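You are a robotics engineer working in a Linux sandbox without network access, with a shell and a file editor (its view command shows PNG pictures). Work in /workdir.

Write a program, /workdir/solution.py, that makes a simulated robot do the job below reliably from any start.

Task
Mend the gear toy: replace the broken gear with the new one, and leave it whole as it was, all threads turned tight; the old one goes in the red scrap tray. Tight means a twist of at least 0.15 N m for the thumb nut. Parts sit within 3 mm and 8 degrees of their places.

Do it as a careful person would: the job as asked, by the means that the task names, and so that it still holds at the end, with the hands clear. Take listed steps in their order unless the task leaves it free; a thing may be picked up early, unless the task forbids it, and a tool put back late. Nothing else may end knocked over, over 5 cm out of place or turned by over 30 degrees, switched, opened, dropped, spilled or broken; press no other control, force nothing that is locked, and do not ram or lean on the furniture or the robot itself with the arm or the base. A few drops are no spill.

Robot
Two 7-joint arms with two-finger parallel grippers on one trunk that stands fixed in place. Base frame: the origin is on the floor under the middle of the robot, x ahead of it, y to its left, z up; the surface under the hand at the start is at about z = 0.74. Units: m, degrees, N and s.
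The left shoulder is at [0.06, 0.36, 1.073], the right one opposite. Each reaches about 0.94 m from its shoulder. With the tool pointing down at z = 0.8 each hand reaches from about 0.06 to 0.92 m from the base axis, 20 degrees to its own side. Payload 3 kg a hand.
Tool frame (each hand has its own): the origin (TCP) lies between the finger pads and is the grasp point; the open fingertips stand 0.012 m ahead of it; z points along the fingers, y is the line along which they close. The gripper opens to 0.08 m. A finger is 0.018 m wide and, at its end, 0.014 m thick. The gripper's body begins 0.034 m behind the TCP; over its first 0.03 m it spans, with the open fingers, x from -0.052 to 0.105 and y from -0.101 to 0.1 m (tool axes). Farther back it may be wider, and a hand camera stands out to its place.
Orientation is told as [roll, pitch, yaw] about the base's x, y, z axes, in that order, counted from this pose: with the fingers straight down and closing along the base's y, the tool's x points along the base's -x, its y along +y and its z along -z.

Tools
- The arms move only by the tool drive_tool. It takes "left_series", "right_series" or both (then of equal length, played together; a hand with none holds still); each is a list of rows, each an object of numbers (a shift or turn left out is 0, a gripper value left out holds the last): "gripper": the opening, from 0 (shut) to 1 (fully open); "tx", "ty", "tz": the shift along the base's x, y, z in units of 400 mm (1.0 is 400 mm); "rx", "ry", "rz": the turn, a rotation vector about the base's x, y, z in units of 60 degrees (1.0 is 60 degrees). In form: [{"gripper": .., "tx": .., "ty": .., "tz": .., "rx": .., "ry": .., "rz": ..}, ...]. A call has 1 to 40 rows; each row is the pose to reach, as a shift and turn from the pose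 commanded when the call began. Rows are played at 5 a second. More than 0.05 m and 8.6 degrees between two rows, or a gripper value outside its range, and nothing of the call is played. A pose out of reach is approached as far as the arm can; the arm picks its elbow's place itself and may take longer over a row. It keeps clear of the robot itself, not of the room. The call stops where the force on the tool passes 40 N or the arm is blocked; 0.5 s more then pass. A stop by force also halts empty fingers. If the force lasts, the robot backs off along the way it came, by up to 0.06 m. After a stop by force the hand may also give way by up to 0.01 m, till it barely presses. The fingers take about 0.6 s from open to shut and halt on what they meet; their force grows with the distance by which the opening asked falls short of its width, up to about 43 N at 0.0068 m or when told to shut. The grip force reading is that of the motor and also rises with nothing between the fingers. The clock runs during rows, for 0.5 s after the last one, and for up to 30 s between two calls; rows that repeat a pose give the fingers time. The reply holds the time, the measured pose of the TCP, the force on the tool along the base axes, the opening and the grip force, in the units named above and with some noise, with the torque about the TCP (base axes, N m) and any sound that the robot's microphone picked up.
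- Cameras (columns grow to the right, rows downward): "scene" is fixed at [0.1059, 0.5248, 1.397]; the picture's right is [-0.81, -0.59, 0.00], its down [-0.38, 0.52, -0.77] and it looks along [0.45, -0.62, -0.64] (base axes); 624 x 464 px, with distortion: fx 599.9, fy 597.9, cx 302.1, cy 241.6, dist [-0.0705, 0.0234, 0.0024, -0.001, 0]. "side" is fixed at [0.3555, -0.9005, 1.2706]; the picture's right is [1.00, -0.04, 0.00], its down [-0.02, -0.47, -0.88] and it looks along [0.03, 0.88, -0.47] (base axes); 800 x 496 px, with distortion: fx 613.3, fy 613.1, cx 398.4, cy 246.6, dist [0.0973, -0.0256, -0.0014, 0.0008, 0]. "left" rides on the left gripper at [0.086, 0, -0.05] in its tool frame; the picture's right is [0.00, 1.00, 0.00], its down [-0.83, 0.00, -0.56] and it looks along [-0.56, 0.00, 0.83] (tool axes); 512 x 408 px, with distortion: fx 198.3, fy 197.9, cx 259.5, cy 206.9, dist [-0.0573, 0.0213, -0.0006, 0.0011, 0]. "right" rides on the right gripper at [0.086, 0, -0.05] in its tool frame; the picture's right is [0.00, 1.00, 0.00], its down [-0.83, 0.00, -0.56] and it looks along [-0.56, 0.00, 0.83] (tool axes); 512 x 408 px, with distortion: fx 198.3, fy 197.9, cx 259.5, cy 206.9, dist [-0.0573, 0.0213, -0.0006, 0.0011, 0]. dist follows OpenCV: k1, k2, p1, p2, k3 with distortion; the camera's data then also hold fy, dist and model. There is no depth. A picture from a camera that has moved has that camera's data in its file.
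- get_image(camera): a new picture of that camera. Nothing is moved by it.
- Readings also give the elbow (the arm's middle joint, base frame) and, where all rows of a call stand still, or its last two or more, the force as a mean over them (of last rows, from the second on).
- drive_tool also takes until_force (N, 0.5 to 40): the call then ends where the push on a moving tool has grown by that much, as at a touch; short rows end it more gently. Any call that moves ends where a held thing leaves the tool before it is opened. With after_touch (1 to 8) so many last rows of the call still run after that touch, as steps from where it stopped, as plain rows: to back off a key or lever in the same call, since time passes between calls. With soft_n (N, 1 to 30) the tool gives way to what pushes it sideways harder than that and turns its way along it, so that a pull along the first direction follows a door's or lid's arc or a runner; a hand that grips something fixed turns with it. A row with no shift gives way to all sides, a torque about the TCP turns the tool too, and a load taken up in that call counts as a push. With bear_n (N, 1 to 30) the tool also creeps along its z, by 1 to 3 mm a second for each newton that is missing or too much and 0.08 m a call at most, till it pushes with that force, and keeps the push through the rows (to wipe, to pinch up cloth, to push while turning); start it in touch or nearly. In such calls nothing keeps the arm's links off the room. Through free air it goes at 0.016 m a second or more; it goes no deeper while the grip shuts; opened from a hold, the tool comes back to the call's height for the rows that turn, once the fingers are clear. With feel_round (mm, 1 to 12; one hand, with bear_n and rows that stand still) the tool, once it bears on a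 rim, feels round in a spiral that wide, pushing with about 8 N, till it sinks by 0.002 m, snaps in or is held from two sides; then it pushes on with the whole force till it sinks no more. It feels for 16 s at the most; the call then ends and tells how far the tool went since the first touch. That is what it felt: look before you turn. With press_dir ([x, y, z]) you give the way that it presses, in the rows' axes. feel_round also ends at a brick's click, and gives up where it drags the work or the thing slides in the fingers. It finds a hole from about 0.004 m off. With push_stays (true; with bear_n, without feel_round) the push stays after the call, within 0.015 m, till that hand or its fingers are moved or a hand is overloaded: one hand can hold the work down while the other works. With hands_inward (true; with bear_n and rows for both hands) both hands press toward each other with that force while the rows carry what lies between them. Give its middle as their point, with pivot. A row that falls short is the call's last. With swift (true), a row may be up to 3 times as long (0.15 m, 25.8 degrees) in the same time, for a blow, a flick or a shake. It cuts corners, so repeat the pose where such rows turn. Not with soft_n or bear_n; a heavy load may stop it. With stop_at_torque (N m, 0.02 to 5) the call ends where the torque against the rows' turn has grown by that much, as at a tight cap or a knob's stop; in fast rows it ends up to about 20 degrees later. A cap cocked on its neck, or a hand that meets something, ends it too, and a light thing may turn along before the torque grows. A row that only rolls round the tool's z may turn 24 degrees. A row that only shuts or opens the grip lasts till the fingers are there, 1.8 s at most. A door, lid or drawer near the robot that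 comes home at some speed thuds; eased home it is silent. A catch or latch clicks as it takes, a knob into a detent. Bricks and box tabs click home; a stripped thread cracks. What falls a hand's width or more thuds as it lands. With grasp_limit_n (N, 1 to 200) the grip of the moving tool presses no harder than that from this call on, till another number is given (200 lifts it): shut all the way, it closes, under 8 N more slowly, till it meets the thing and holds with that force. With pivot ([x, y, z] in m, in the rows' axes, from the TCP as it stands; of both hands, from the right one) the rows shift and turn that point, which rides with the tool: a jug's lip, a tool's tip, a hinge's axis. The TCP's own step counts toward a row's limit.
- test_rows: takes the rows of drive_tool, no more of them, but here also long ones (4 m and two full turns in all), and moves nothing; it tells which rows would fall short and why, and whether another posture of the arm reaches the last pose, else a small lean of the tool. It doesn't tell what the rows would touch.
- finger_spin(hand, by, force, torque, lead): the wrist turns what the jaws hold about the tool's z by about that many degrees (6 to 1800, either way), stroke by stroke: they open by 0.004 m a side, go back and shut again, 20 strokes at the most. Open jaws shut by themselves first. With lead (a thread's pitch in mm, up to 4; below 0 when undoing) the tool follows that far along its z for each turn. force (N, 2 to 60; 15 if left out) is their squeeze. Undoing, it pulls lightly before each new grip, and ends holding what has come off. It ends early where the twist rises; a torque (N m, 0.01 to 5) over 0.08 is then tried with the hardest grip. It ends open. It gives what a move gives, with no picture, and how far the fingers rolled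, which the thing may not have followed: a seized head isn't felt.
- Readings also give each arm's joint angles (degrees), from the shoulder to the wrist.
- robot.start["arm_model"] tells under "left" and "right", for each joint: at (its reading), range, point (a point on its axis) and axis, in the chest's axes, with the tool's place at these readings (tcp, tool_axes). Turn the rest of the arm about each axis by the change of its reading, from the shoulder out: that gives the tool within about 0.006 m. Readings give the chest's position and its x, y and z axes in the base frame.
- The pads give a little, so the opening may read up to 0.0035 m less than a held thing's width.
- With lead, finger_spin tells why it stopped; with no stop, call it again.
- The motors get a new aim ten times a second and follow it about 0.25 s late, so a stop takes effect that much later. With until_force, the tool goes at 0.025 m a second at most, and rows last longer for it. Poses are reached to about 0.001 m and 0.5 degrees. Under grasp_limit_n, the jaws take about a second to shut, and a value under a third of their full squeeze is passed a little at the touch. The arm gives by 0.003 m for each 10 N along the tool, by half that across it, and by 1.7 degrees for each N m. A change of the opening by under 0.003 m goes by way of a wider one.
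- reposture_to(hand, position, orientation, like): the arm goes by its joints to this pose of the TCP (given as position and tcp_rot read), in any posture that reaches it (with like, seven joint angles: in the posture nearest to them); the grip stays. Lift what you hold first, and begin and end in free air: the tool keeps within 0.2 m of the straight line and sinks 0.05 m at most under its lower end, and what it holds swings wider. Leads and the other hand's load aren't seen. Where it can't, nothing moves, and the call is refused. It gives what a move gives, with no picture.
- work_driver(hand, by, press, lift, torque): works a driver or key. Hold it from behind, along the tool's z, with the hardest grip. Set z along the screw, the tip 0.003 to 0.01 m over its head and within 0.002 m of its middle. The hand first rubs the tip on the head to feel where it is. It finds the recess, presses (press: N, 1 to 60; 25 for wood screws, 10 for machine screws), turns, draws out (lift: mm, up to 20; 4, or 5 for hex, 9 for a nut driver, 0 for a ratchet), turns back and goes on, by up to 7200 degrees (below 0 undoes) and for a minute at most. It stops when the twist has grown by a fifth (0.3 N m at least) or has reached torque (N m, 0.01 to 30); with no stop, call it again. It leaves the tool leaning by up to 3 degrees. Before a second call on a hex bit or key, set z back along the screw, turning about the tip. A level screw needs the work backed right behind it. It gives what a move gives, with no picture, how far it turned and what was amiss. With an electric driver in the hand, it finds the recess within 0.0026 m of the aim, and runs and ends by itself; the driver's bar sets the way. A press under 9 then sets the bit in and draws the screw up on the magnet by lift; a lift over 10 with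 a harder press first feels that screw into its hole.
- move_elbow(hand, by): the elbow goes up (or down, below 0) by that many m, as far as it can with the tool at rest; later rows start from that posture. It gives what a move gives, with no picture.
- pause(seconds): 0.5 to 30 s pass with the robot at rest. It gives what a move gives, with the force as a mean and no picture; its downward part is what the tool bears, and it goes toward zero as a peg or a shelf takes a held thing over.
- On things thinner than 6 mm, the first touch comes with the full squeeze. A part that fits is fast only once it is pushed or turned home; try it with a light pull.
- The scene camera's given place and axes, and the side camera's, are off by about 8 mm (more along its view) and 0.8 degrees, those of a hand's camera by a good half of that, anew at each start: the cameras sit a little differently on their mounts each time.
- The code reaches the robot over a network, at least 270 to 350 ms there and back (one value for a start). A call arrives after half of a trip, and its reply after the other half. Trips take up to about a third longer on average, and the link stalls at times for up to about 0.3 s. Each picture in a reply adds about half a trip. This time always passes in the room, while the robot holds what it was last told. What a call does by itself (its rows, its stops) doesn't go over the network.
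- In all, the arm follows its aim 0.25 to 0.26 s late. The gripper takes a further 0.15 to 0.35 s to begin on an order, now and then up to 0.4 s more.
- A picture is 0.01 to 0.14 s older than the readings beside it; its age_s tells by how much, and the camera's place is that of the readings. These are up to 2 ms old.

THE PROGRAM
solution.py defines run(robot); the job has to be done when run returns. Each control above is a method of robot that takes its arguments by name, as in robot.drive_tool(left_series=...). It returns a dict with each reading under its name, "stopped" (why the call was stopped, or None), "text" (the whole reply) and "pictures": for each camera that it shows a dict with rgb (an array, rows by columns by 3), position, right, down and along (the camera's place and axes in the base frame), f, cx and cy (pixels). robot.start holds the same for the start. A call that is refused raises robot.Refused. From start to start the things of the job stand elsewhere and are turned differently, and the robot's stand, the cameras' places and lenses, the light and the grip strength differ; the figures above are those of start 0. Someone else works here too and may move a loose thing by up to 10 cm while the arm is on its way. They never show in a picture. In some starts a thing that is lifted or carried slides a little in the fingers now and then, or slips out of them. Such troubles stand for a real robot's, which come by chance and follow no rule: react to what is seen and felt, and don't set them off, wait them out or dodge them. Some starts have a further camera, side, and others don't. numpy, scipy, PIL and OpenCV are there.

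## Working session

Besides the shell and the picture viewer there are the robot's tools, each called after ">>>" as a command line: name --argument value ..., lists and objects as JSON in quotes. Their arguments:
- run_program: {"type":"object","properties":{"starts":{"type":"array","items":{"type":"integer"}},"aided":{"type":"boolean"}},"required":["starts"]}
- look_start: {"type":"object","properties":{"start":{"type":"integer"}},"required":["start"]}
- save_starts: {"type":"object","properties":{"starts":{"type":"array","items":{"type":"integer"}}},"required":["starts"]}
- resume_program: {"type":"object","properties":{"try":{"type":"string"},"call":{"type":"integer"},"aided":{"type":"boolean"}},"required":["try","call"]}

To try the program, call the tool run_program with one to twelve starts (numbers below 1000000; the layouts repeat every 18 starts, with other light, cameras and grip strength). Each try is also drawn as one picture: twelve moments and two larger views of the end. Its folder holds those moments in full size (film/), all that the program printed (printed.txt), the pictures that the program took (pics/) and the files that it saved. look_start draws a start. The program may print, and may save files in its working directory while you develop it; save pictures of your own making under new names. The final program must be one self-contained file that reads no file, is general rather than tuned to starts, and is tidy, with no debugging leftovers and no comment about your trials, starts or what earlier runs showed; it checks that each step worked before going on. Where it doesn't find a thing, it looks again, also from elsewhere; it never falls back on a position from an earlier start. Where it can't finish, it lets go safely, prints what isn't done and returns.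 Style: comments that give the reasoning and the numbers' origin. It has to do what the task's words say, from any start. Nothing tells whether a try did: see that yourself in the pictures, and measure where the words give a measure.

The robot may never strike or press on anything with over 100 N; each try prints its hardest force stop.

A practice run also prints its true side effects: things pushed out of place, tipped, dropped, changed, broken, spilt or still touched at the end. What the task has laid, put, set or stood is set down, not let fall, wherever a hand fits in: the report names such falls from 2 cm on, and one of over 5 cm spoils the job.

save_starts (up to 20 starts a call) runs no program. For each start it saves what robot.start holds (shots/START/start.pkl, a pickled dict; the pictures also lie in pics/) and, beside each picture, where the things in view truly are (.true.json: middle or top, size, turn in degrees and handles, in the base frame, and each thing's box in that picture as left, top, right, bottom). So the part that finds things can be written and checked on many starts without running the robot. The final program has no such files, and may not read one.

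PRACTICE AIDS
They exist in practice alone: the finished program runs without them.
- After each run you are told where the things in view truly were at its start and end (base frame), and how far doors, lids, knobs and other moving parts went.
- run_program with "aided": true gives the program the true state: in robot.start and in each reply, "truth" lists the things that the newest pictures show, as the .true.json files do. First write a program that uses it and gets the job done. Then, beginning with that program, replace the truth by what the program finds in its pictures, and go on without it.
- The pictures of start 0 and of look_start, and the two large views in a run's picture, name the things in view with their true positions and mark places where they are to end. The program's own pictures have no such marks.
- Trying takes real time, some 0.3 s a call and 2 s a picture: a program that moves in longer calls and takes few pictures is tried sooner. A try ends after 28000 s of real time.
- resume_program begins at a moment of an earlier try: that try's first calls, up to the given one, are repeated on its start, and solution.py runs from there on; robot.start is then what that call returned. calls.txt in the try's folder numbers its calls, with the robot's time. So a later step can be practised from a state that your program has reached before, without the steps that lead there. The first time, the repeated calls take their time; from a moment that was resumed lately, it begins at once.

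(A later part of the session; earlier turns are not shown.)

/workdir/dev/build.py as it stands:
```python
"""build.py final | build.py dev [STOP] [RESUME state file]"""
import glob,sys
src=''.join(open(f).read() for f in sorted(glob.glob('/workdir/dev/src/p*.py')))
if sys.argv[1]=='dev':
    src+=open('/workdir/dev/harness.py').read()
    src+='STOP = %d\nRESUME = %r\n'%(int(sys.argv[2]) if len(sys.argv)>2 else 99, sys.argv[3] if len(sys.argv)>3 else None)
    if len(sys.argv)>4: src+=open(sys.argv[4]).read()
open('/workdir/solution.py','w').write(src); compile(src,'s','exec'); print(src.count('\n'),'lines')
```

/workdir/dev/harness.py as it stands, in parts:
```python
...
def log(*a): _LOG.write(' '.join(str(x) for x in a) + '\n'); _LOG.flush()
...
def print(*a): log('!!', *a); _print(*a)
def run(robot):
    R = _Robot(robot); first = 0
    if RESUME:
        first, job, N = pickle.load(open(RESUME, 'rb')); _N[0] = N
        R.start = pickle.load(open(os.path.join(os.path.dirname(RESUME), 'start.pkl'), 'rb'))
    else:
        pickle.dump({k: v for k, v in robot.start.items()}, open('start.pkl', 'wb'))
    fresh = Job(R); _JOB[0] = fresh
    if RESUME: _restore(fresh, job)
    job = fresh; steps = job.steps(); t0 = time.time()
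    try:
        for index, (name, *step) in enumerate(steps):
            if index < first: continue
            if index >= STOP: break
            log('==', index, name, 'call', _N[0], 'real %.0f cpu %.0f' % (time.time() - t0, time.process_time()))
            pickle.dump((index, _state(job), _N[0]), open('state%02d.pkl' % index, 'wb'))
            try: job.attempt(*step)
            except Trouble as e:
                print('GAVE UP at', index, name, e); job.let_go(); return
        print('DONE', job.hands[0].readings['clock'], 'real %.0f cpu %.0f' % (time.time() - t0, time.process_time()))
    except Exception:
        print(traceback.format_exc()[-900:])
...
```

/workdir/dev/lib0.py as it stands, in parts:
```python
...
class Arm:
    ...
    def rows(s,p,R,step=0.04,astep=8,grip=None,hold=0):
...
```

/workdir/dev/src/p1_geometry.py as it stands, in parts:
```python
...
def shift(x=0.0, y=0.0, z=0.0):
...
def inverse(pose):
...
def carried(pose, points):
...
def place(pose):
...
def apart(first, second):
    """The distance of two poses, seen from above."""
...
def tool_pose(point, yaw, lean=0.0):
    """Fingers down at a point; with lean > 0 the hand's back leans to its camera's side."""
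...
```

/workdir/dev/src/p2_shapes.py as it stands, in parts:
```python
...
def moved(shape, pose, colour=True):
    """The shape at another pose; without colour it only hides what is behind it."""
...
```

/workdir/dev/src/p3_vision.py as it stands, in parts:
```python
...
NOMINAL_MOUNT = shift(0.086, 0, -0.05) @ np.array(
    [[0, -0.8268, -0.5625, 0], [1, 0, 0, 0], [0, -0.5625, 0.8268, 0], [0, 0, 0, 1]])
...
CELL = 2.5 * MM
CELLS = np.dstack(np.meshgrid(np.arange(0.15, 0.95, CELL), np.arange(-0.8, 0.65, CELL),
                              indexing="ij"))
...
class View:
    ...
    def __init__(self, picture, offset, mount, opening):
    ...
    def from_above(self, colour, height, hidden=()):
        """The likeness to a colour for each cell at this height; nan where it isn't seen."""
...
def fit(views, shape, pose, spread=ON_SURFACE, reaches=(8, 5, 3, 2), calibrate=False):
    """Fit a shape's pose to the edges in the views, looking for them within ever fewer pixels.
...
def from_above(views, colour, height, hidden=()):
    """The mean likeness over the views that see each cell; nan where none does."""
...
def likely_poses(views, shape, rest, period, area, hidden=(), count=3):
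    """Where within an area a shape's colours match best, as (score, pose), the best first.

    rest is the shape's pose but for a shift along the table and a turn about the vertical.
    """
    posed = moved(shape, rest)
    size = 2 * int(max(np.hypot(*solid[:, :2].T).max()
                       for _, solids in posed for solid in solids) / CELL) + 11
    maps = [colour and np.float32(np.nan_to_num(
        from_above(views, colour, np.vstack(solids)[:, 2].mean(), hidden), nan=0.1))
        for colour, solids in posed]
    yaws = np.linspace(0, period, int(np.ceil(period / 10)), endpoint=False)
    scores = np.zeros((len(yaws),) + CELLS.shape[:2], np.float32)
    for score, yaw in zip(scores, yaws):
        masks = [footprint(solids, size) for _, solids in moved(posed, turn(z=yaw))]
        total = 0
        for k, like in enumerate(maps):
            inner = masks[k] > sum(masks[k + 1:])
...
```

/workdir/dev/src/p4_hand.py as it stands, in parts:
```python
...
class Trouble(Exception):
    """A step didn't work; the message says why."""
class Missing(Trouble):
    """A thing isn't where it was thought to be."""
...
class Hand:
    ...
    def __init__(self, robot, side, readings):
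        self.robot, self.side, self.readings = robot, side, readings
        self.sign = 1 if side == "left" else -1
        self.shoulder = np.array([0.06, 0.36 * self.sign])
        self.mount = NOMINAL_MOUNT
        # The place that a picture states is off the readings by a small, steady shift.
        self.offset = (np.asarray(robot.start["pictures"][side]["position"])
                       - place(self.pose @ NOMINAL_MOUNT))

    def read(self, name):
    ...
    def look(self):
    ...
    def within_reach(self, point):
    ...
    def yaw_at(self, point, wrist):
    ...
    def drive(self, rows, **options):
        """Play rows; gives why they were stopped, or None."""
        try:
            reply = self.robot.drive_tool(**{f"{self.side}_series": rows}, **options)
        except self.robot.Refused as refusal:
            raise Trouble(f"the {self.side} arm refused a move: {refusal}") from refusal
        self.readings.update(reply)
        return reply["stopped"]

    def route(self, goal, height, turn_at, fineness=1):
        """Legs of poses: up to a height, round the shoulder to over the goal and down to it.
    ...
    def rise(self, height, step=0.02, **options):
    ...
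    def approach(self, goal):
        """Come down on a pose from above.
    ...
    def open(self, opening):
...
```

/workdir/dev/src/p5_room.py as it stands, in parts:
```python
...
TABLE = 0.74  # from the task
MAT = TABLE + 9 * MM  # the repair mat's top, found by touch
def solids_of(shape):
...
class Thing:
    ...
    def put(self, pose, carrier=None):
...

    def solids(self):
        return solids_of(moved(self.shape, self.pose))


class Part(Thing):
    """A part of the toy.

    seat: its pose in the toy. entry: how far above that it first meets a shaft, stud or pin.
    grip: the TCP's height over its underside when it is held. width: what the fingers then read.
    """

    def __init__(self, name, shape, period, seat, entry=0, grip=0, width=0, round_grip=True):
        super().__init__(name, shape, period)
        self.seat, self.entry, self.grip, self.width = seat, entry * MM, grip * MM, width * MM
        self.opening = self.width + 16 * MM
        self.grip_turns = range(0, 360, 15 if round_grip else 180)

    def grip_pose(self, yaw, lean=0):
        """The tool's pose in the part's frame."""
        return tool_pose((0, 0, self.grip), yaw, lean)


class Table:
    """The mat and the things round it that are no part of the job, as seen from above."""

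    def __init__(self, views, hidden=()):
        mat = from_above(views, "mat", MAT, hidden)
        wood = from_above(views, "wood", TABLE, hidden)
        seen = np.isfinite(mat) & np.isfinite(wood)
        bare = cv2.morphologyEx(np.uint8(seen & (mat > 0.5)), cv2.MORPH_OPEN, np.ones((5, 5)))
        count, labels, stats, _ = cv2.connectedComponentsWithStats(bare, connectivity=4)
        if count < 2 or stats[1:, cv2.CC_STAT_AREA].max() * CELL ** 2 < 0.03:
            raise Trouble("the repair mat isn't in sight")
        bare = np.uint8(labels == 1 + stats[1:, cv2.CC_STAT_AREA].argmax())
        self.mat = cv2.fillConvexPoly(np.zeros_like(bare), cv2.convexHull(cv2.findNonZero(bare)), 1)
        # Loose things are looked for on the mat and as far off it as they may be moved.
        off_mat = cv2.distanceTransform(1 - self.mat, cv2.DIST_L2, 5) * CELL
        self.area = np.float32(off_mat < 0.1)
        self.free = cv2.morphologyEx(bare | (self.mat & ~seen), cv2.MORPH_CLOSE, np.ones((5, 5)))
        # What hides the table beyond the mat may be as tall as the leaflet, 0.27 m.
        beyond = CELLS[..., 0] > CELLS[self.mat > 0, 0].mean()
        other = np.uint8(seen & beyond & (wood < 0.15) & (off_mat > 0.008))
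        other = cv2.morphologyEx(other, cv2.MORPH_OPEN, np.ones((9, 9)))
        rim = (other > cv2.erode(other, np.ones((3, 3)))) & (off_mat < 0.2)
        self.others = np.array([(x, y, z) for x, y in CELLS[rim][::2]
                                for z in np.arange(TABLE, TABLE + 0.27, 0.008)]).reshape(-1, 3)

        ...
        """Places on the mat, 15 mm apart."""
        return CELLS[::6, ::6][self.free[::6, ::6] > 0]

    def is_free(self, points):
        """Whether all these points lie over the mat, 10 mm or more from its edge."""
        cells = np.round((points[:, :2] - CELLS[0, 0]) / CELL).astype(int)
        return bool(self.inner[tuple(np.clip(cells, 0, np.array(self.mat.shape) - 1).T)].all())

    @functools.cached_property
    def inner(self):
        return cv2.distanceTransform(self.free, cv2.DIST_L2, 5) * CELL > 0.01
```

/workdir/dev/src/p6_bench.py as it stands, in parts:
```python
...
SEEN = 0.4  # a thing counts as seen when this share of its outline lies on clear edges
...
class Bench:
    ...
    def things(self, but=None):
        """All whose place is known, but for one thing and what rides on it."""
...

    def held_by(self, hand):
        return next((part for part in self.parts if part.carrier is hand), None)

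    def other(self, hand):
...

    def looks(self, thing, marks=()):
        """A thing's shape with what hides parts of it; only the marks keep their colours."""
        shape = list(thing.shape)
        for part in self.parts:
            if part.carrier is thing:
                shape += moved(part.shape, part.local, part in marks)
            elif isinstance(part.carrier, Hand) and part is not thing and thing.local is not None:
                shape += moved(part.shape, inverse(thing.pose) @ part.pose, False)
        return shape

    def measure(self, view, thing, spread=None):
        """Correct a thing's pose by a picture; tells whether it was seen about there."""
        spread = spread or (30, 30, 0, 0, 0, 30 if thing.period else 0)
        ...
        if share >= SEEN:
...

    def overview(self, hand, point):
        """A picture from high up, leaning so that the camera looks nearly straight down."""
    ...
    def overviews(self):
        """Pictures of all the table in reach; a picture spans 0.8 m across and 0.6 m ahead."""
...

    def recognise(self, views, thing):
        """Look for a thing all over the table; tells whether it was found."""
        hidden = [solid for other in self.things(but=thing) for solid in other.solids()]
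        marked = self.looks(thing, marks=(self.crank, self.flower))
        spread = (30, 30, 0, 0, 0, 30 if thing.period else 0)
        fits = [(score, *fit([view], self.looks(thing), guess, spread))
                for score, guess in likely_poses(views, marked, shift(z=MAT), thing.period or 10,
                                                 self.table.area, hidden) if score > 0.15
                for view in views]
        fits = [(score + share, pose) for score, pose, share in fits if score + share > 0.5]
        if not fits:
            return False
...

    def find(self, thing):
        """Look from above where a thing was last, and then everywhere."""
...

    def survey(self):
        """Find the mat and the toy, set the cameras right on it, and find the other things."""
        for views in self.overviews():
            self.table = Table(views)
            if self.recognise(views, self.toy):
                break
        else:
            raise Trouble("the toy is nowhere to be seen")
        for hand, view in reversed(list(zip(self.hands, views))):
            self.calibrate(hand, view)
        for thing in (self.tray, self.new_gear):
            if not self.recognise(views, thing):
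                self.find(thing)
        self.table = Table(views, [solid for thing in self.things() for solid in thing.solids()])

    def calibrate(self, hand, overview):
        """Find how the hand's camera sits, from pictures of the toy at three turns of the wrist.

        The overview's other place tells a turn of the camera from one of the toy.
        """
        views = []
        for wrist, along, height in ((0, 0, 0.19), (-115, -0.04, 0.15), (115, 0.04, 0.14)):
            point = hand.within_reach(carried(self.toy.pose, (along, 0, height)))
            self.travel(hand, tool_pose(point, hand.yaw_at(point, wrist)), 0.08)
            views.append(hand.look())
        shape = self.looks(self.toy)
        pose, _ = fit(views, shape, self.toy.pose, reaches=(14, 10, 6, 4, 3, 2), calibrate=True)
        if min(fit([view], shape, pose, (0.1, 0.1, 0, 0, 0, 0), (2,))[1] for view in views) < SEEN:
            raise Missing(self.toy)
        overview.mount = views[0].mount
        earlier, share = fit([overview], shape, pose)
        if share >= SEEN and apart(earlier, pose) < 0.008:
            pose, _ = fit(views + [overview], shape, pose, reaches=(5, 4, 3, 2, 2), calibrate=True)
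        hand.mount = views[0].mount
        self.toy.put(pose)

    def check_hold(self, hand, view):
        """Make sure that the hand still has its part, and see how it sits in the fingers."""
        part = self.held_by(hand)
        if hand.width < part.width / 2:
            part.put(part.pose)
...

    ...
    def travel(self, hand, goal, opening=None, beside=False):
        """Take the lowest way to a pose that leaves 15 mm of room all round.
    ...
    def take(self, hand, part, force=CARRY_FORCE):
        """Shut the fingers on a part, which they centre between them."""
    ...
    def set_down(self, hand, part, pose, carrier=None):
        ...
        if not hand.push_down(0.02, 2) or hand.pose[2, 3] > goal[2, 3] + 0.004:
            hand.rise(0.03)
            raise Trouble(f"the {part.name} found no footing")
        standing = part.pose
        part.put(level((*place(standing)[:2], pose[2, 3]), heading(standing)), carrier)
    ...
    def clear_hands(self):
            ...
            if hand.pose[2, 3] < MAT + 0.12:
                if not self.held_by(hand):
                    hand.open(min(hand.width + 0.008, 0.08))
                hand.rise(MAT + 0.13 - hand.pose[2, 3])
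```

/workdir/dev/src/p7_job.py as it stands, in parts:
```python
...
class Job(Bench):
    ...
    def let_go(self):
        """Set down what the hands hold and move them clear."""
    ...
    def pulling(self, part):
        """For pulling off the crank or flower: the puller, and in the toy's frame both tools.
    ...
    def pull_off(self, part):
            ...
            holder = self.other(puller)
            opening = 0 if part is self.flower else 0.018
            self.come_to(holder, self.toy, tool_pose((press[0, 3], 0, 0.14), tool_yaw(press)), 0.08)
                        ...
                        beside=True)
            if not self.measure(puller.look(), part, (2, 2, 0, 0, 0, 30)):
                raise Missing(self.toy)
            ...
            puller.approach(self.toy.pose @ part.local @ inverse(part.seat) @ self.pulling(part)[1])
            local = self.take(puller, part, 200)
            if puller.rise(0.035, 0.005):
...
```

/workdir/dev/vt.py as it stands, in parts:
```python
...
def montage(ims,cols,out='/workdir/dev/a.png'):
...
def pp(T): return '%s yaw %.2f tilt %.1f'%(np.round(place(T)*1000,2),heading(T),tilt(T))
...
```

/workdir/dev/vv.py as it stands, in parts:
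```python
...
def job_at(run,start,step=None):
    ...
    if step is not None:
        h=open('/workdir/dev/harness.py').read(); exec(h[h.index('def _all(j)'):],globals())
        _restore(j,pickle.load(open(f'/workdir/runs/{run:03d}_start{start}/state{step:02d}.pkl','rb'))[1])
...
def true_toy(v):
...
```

```bash
cd /workdir; python3 - <<'EOF'
def sub(p,old,new,n=1):
    s=open(p).read(); assert s.count(old)>=1,(p,old); open(p,'w').write(s.replace(old,new) if n==0 else s.replace(old,new,n))
def between(p,a,b,new):
    s=open(p).read(); i=s.index(a); k=s.index(b,i) if b else len(s); open(p,'w').write(s[:i]+new+s[k:])
open('dev/ed.py','w').write('''
def sub(p,old,new,n=1):
    p='/workdir/dev/src/'+p if '/' not in p else p
    s=open(p).read(); assert s.count(old)>=1,(p,old); open(p,'w').write(s.replace(old,new) if n==0 else s.replace(old,new,n))
def between(p,a,b,new):
    p='/workdir/dev/src/'+p if '/' not in p else p
    s=open(p).read(); i=s.index(a); k=s.index(b,i) if b else len(s); open(p,'w').write(s[:i]+new+s[k:])
G,S,V,H,R,B,J='p1_geometry.py','p2_shapes.py','p3_vision.py','p4_hand.py','p5_room.py','p6_bench.py','p7_job.py'
''')
exec(open('dev/ed.py').read())
between(R,'    def __init__(self, views, hidden=()):','        self.mat = cv2','''    def __init__(self, views, toy, hidden):
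        mat = from_above(views, "mat", MAT, hidden)
        wood = from_above(views, "wood", TABLE, hidden)
        seen = np.isfinite(mat) & np.isfinite(wood)
        bare = cv2.morphologyEx(np.uint8(seen & (mat > 0.5)), cv2.MORPH_OPEN, np.ones((5, 5)))
        # The floor may have the same hue; the mat is the patch that surrounds the toy.
        labels = cv2.connectedComponents(bare, connectivity=4)[1]
        nearby = labels[(labels > 0) & (np.linalg.norm(CELLS - place(toy)[:2], axis=2) < 0.15)]
        if len(nearby) * CELL ** 2 < 0.005:
            raise Trouble("the repair mat isn't in sight")
        bare = np.uint8(labels == np.bincount(nearby).argmax())
''')
sub(R,'''        rim = (other >''','''        self.inner = cv2.distanceTransform(self.free, cv2.DIST_L2, 5) * CELL > 0.01
        rim = (other >''')
between(R,'    @functools.cached_property',None,'''    def rule_out(self, pose):
        self.inner &= np.linalg.norm(CELLS - place(pose)[:2], axis=2) > 0.02

''')
sub(H,'''        self.mount = NOMINAL_MOUNT
''','''        self.mount = NOMINAL_MOUNT
        self.squeezing = False
''')
sub(H,'''        self.readings.update(reply)
''','''        self.readings.update(reply)
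        if "gripper" in rows[0]:
            self.squeezing = "grasp_limit_n" in options
''')
between(B,'    def looks(self','    def measure(self','''    def looks(self, thing):
        """A thing's shape, with the parts on it that help to place it and those that hide it."""
        marks = [*self.nuts, self.crank, self.flower]
        if self.cover.carrier is not self.toy:
            marks += self.small_gears
        shape = list(thing.shape)
        for part in self.parts:
            if part.carrier is thing:
                shape += moved(part.shape, part.local, part in marks)
        for part in self.parts:
            if isinstance(part.carrier, Hand) and part is not thing and thing.local is not None:
                shape += moved(part.shape, inverse(thing.pose) @ part.pose, False)
        return shape

''')
between(B,'    def recognise(self','        if not fits:','''    def recognise(self, views, thing):
        """Look for a thing all over the table; tells whether it was found."""
        hidden = [solid for other in self.things(but=thing) for solid in other.solids()]
        shape = self.looks(thing)
        guesses = likely_poses(views, shape, shift(z=MAT), thing.period or 10,
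                               self.table.area if self.table else 1, hidden)
        fits = [(score, *fit([view], shape, guess, (30, 30, 0, 0, 0, 30 if thing.period else 0)))
                for score, guess in guesses if score > 0.15 for view in views]
        fits = [(score + share, pose) for score, pose, share in fits if score + share > 0.5]
''')
between(B,'    def survey(self','    def check_hold(self','''    def survey(self):
        """Find the toy, set the cameras right on it, and then find the mat and the other things."""
        views = next((views for views in self.overviews() if self.recognise(views, self.toy)), None)
        if not views:
            raise Trouble("the toy is nowhere to be seen")
        self.table = Table(views, self.toy.pose, self.solids())
        closer = [view for hand, overview in zip(self.hands[::-1], views[::-1])
                  for view in self.calibrate(hand, overview)]
        self.table = Table(views + closer, self.toy.pose, self.solids())
        for thing in (self.tray, self.new_gear):
            if not self.recognise(views, thing):
                self.find(thing)
        self.table = Table(views + closer, self.toy.pose, self.solids())

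    def calibrate(self, hand, overview):
        """Find how the hand's camera sits, from pictures of the toy at three turns of the wrist.

        The overview's other place tells a turn of the camera from one of the toy.
        """
        views = []
        for wrist, along, height in ((0, 0, 0.19), (-115, -0.04, 0.15), (115, 0.04, 0.14)):
            point = hand.within_reach(carried(self.toy.pose, (along, 0, height)))
            self.travel(hand, tool_pose(point, hand.yaw_at(point, wrist)), 0.08)
            views.append(hand.look())
        pose, _ = fit(views, self.looks(self.toy), self.toy.pose,
                      reaches=(20, 14, 10, 7, 5, 4, 3), calibrate=True)
        for part in (self.crank, self.flower):
            turned, _ = fit(views, part.shape, pose @ part.seat, (0, 0, 0, 0, 0, 30))
            part.local = part.seat = inverse(pose) @ turned
        shape = self.looks(self.toy)
        if min(fit([view], shape, pose, (0.1, 0.1, 0, 0, 0, 0), (2,))[1] for view in views) < SEEN:
            raise Missing(self.toy)
        overview.mount = views[0].mount
        earlier, share = fit([overview], shape, pose)
        unmoved = share >= SEEN and apart(earlier, pose) < 0.008
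        pose, _ = fit(views + [overview] * unmoved, shape, pose, reaches=(5, 3, 2, 2), calibrate=True)
        hand.mount = views[0].mount
        self.toy.put(pose)
        return views

''')
sub(B,'''    def held_by(self''','''    def solids(self, but=None):
        return [solid for thing in self.things(but) for solid in solids_of(moved(thing.shape, thing.pose))]

    def held_by(self''')
sub(B,'''        hidden = [solid for other in self.things(but=thing) for solid in other.solids()]
''','')
sub(B,'self.table.area if self.table else 1, hidden)','self.table.area if self.table else 1, self.solids(but=thing))')
between(R,'''
    def solids(self):''','''

class Part''','')
sub(B,'''            hand.rise(0.03)
            raise Trouble(f"the {part.name} found''','''            hand.rise(0.03)
            self.table.rule_out(pose)
            raise Trouble(f"the {part.name} found''')
sub(B,'''                if not self.held_by(hand):
                    hand.open(min(hand.width + 0.008, 0.08))''','''                if hand.squeezing and not self.held_by(hand):
                    hand.open(hand.width + 0.008)''')
sub(J,'0 if part is self.flower else 0.018','0 if part is self.flower else 0.015')
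between(J,'            if not self.measure(puller.look(), part','            local = self.take(puller','''            self.measure(puller.look(), self.toy, (2, 2, 0, 0, 0, 1))
            puller.approach(self.toy.pose @ self.pulling(part)[1])
''')
sub(V,'''    maps = [colour and np.float32(np.nan_to_num(
        from_above(views, colour, np.vstack(solids)[:, 2].mean(), hidden), nan=0.1))''','''    maps = [colour and np.float32(np.nan_to_num(
        from_above(views, colour, np.vstack(solids)[:, 2].mean(), hidden), nan=0.1))''')
sub('/workdir/dev/harness.py',"print('GAVE UP at', index, name, e); job.let_go(); return","print('GAVE UP at', index, name, e); return")
EOF
cat > dev/t1.py <<'EOF'
exec(open('/workdir/dev/vv.py').read())
ims=[]
for run,s in ((34,1),(34,0),(34,11),(34,15),(36,4),(36,7),(36,13)):
    V=views(run,s); j=job_at(run,s); t=time.time(); ok=j.recognise(V[:2],j.toy); t=time.time()-t
    print(s,ok,pp(inverse(true_toy(V[0]))@j.toy.pose),round(t,1))
    j.table=Table(V[:8],j.toy.pose,j.solids())
    m=np.dstack([j.table.mat*120,j.table.inner*120,j.table.area*120]).astype(np.uint8)
    for x,y,z in j.table.others: m[int((x-.15)/CELL),int((y+.8)/CELL)]=255
    ims.append(m[::-1,::-1])
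montage(ims,3)
EOF
python3 dev/t1.py && python3 dev/build.py dev
```

```text
1 True [ 2.26 -5.37 -0.  ] yaw -0.50 tilt 0.0 4.7
0 True [-5.2  -0.68  0.  ] yaw -0.29 tilt 0.0 5.0
11 True [-3.89 -0.27  0.  ] yaw -0.54 tilt 0.0 5.1
15 True [2.69 0.82 0.  ] yaw 0.00 tilt 0.0 6.0
4 True [-6.5   1.73  0.  ] yaw 1.05 tilt 0.0 5.3
7 True [ 3.99 -5.16  0.  ] yaw -0.56 tilt 0.0 5.3
13 True [ 3.1  -0.57  0.  ] yaw -0.06 tilt 0.0 5.4
1582 lines
```

View /workdir/dev/a.png

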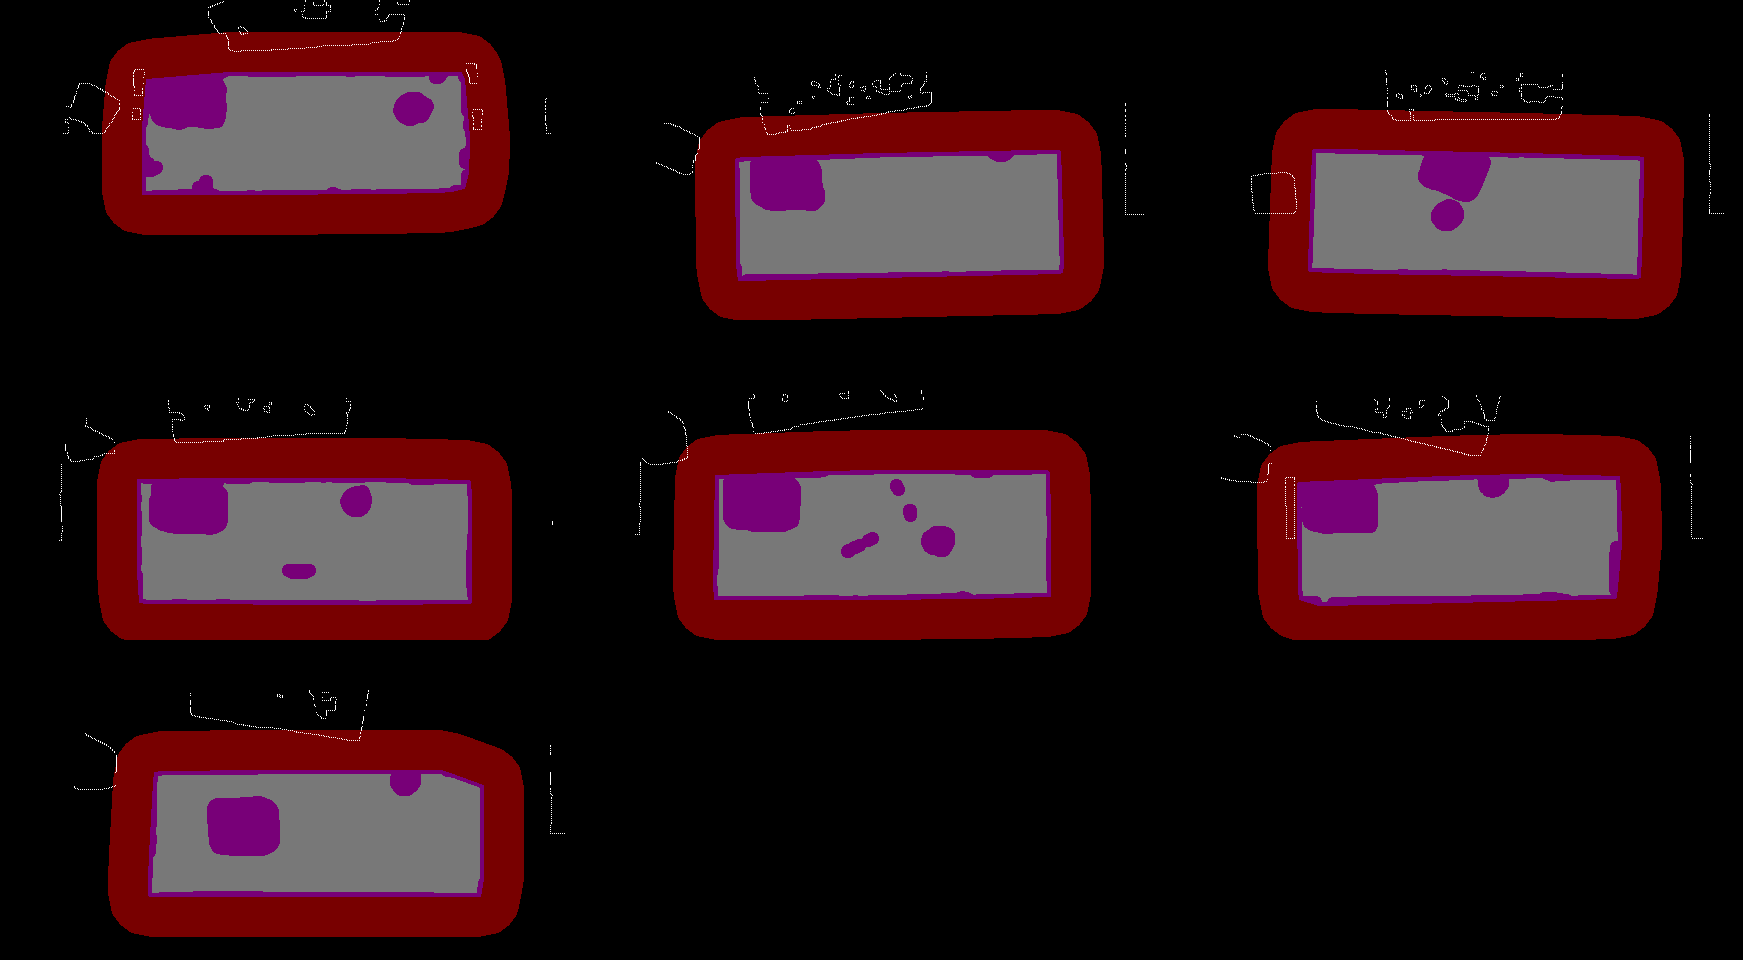

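```bash
cd /workdir; python3 - <<'EOF'
exec(open('dev/ed.py').read())
sub(R,'(wood < 0.15) & (off_mat > 0.008))','(wood < 0.15) & (mat < 0.3) & (off_mat > 0.008))')
EOF
cat > dev/show.py <<'EOF'
"""show.py RUN START [from [to]] : short log; steps only when no range is given"""
import sys,re
run,s=int(sys.argv[1]),sys.argv[2]
L=open(f'/workdir/runs/{run:03d}_start{s}/log.txt').read().split('\n')
def short(l):
    l=re.sub(r'''\[["']stopped in row (\d+) \(\w+ hand\): (the force on the tool changed|the torque grew)[^\]]*\]?''',lambda m:'STOP%s:%s'%(m[1],'F' if 'force' in m[2] else 'T'),l)
    l=re.sub(r'\[(-?\d\.\d+), (-?\d\.\d+), (\d\.\d+)\] \[',lambda m:'[%.1f %.1f %.1f] ['%tuple(1000*float(x) for x in m.groups()),l,1)
    for a,b in (("'until_force'","uf"),("'grasp_limit_n'","gl"),("'stop_at_torque'","tq"),(', ',' '),(' t0.0',''),('share ','')): l=l.replace(a,b)
    return l[:int(sys.argv[5]) if len(sys.argv)>5 else 190]
if len(sys.argv)==3:
    for l in L:
        if l and not l.startswith('#'): print(short(l))
else:
    a=int(sys.argv[3]); b=int(sys.argv[4]) if len(sys.argv)>4 else 9999; n=0
    for l in L:
        m=re.match(r'#(\d+)',l)
        if m: n=int(m[1])
        if a<=n<=b and l: print(short(l))
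EOF
python3 dev/build.py dev
```

```text
1582 lines
```

>>> run_program --starts '[15,1,11]' --aided true

```text
start 15: the program ran to its end; ended at 652 s after 249 calls; force stops 0; side effects: none; picture: runs/037_start15/film.png
truly, at the start (base frame, m): gear toy base middle [0.38, -0.089, 0.777], turned -90.0 degrees; crank gear middle [0.38, -0.047, 0.788], turned -75.0 degrees; flower gear middle [0.381, -0.131, 0.788], turned -75.0 degrees; new gear middle [0.494, -0.236, 0.759], turned 116.0 degrees; gear cover middle [0.38, -0.089, 0.795], turned -90.0 degrees; thumb nut middle [0.38, -0.005, 0.801], turned -90.0 degrees; thumb nut middle [0.381, -0.173, 0.801], turned -90.0 degrees; crank middle [0.383, -0.058, 0.819], turned -75.0 degrees; flower wheel middle [0.381, -0.133, 0.816], turned -75.0 degrees; broken gear middle [0.383, -0.089, 0.778], turned -90.0 degrees; scrap top [0.474, 0.161, 0.753], turned -90.0 degrees; red scrap tray middle [0.474, 0.161, 0.761], turned -90.0 degrees; gear toy leaflet middle [0.743, 0.01, 0.873], turned -87.0 degrees; repair board middle [0.396, -0.11, 0.744], turned -90.0 degrees; sample pot plant middle [0.874, -0.44, 0.851], turned -90.0 degrees; tennis ball middle [0.634, 0.42, 0.777], turned 101.0 degrees
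truly, at the end (base frame, m): gear toy base middle [0.38, -0.089, 0.777], turned -89.0 degrees; crank gear middle [0.379, -0.047, 0.788], turned -76.0 degrees; flower gear middle [0.381, -0.131, 0.788], turned -74.0 degrees; new gear middle [0.494, -0.236, 0.759], turned 116.0 degrees; gear cover middle [0.329, 0.174, 0.754], turned -89.0 degrees; thumb nut middle [0.285, 0.026, 0.756], turned -90.0 degrees; thumb nut middle [0.285, -0.184, 0.756], turned 23.0 degrees; crank middle [0.486, -0.039, 0.771], turned -163.0 degrees; flower wheel middle [0.466, -0.337, 0.768], turned -75.0 degrees; broken gear middle [0.478, 0.163, 0.763], turned -90.0 degrees; scrap top [0.475, 0.161, 0.753], turned -90.0 degrees; tennis ball middle [0.634, 0.42, 0.777], turned 101.0 degrees; white odds dish middle [0.634, 0.42, 0.751], turned -78.0 degrees; red scrap tray middle [0.475, 0.161, 0.761], turned -90.0 degrees; folded red t-shirt middle [0.578, 0.694, 0.77], turned -89.0 degrees; folded red t-shirt middle [0.581, 0.698, 0.75], turned -91.0 degrees
Trying again: the broken gear isn't where it was.
Trying again: the broken gear isn't where it was.
Trying again: the broken gear isn't where it was.
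Trying again: the broken gear isn't where it was.
Trying again: the broken gear isn't where it was.
GAVE UP at 6 put the broken gear in the tray the broken gear isn't where it was

start 1: the program ran to its end; ended at 58 s after 24 calls; force stops 0; side effects: none; picture: runs/037_start1/film.png
truly, at the start (base frame, m): gear toy base middle [0.578, -0.124, 0.777], turned -123.0 degrees; crank gear middle [0.601, -0.089, 0.788], turned -108.0 degrees; flower gear middle [0.556, -0.159, 0.788], turned -108.0 degrees; new gear middle [0.673, -0.373, 0.759], turned -139.0 degrees; gear cover middle [0.578, -0.124, 0.795], turned -123.0 degrees; thumb nut middle [0.624, -0.053, 0.801], turned -123.0 degrees; thumb nut middle [0.533, -0.194, 0.801], turned -123.0 degrees; crank middle [0.598, -0.099, 0.819], turned -108.0 degrees; flower wheel middle [0.555, -0.161, 0.816], turned -108.0 degrees; broken gear middle [0.581, -0.125, 0.778], turned -123.0 degrees; scrap top [0.695, 0.162, 0.753], turned -89.0 degrees; red scrap tray middle [0.695, 0.162, 0.761], turned -89.0 degrees; repair board middle [0.618, -0.109, 0.744], turned -89.0 degrees
truly, at the end (base frame, m): gear toy base middle [0.578, -0.124, 0.777], turned -123.0 degrees; crank gear middle [0.601, -0.089, 0.788], turned -108.0 degrees; flower gear middle [0.556, -0.159, 0.788], turned -108.0 degrees; new gear middle [0.673, -0.373, 0.759], turned -139.0 degrees; gear cover middle [0.578, -0.124, 0.795], turned -123.0 degrees; thumb nut middle [0.624, -0.053, 0.801], turned -123.0 degrees; thumb nut middle [0.533, -0.194, 0.801], turned -123.0 degrees; crank middle [0.598, -0.099, 0.819], turned -108.0 degrees; flower wheel middle [0.555, -0.161, 0.816], turned -108.0 degrees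; broken gear middle [0.581, -0.125, 0.778], turned -123.0 degrees; scrap top [0.695, 0.162, 0.753], turned -89.0 degrees; red scrap tray middle [0.695, 0.162, 0.761], turned -89.0 degrees; repair board middle [0.618, -0.109, 0.744], turned -89.0 degrees; tennis ball middle [0.676, 0.406, 0.777], turned 58.0 degrees; white odds dish middle [0.676, 0.406, 0.751], turned -121.0 degrees
Trying again: the repair mat isn't in sight.
Trying again: the repair mat isn't in sight.
Trying again: the repair mat isn't in sight.
Trying again: the repair mat isn't in sight.
Trying again: the repair mat isn't in sight.
GAVE UP at 0 find the things the repair mat isn't in sight

start 11: the program ran to its end; ended at 633 s after 226 calls; force stops 0; side effects: sp worn is still touched; picture: runs/037_start11/film.png
truly, at the start (base frame, m): gear toy base middle [0.369, -0.26, 0.777], turned -83.0 degrees; crank gear middle [0.364, -0.218, 0.788], turned -68.0 degrees; flower gear middle [0.374, -0.302, 0.788], turned -68.0 degrees; new gear middle [0.409, -0.061, 0.759], turned 70.0 degrees; gear cover middle [0.369, -0.26, 0.795], turned -83.0 degrees; thumb nut middle [0.359, -0.177, 0.801], turned -83.0 degrees; thumb nut middle [0.379, -0.343, 0.801], turned -83.0 degrees; crank middle [0.368, -0.228, 0.819], turned -68.0 degrees; flower wheel middle [0.375, -0.303, 0.816], turned -68.0 degrees; broken gear middle [0.372, -0.26, 0.778], turned -83.0 degrees; scrap top [0.523, -0.075, 0.753], turned -113.0 degrees; gear toy leaflet middle [0.749, -0.126, 0.873], turned -90.0 degrees; red scrap tray middle [0.523, -0.075, 0.761], turned -113.0 degrees; repair board middle [0.415, -0.135, 0.744], turned -92.0 degrees
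truly, at the end (base frame, m): gear toy base middle [0.37, -0.259, 0.777], turned -82.0 degrees; crank gear middle [0.365, -0.218, 0.788], turned -68.0 degrees; flower gear middle [0.376, -0.301, 0.788], turned -67.0 degrees; new gear middle [0.409, -0.061, 0.759], turned 70.0 degrees; gear cover middle [0.376, 0.099, 0.754], turned -82.0 degrees; thumb nut middle [0.314, -0.035, 0.756], turned -117.0 degrees; thumb nut middle [0.481, -0.321, 0.756], turned 59.0 degrees; crank middle [0.319, -0.106, 0.771], turned -68.0 degrees; flower wheel middle [0.497, -0.473, 0.768], turned -68.0 degrees; broken gear middle [0.524, -0.072, 0.808], turned -23.0 degrees; scrap top [0.523, -0.075, 0.753], turned -113.0 degrees; red scrap tray middle [0.523, -0.075, 0.761], turned -113.0 degrees; repair board middle [0.415, -0.135, 0.744], turned -92.0 degrees; gear toy leaflet middle [0.749, -0.126, 0.873], turned -90.0 degrees; tennis ball middle [0.462, 0.369, 0.777], turned 94.0 degrees
Trying again: the cover isn't where it was.
Trying again: the scrap tray isn't where it was.
Trying again: the scrap tray isn't where it was.
Trying again: the scrap tray isn't where it was.
Trying again: the scrap tray isn't where it was.
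Trying again: the scrap tray isn't where it was.
GAVE UP at 6 put the broken gear in the tray the scrap tray isn't where it was
```

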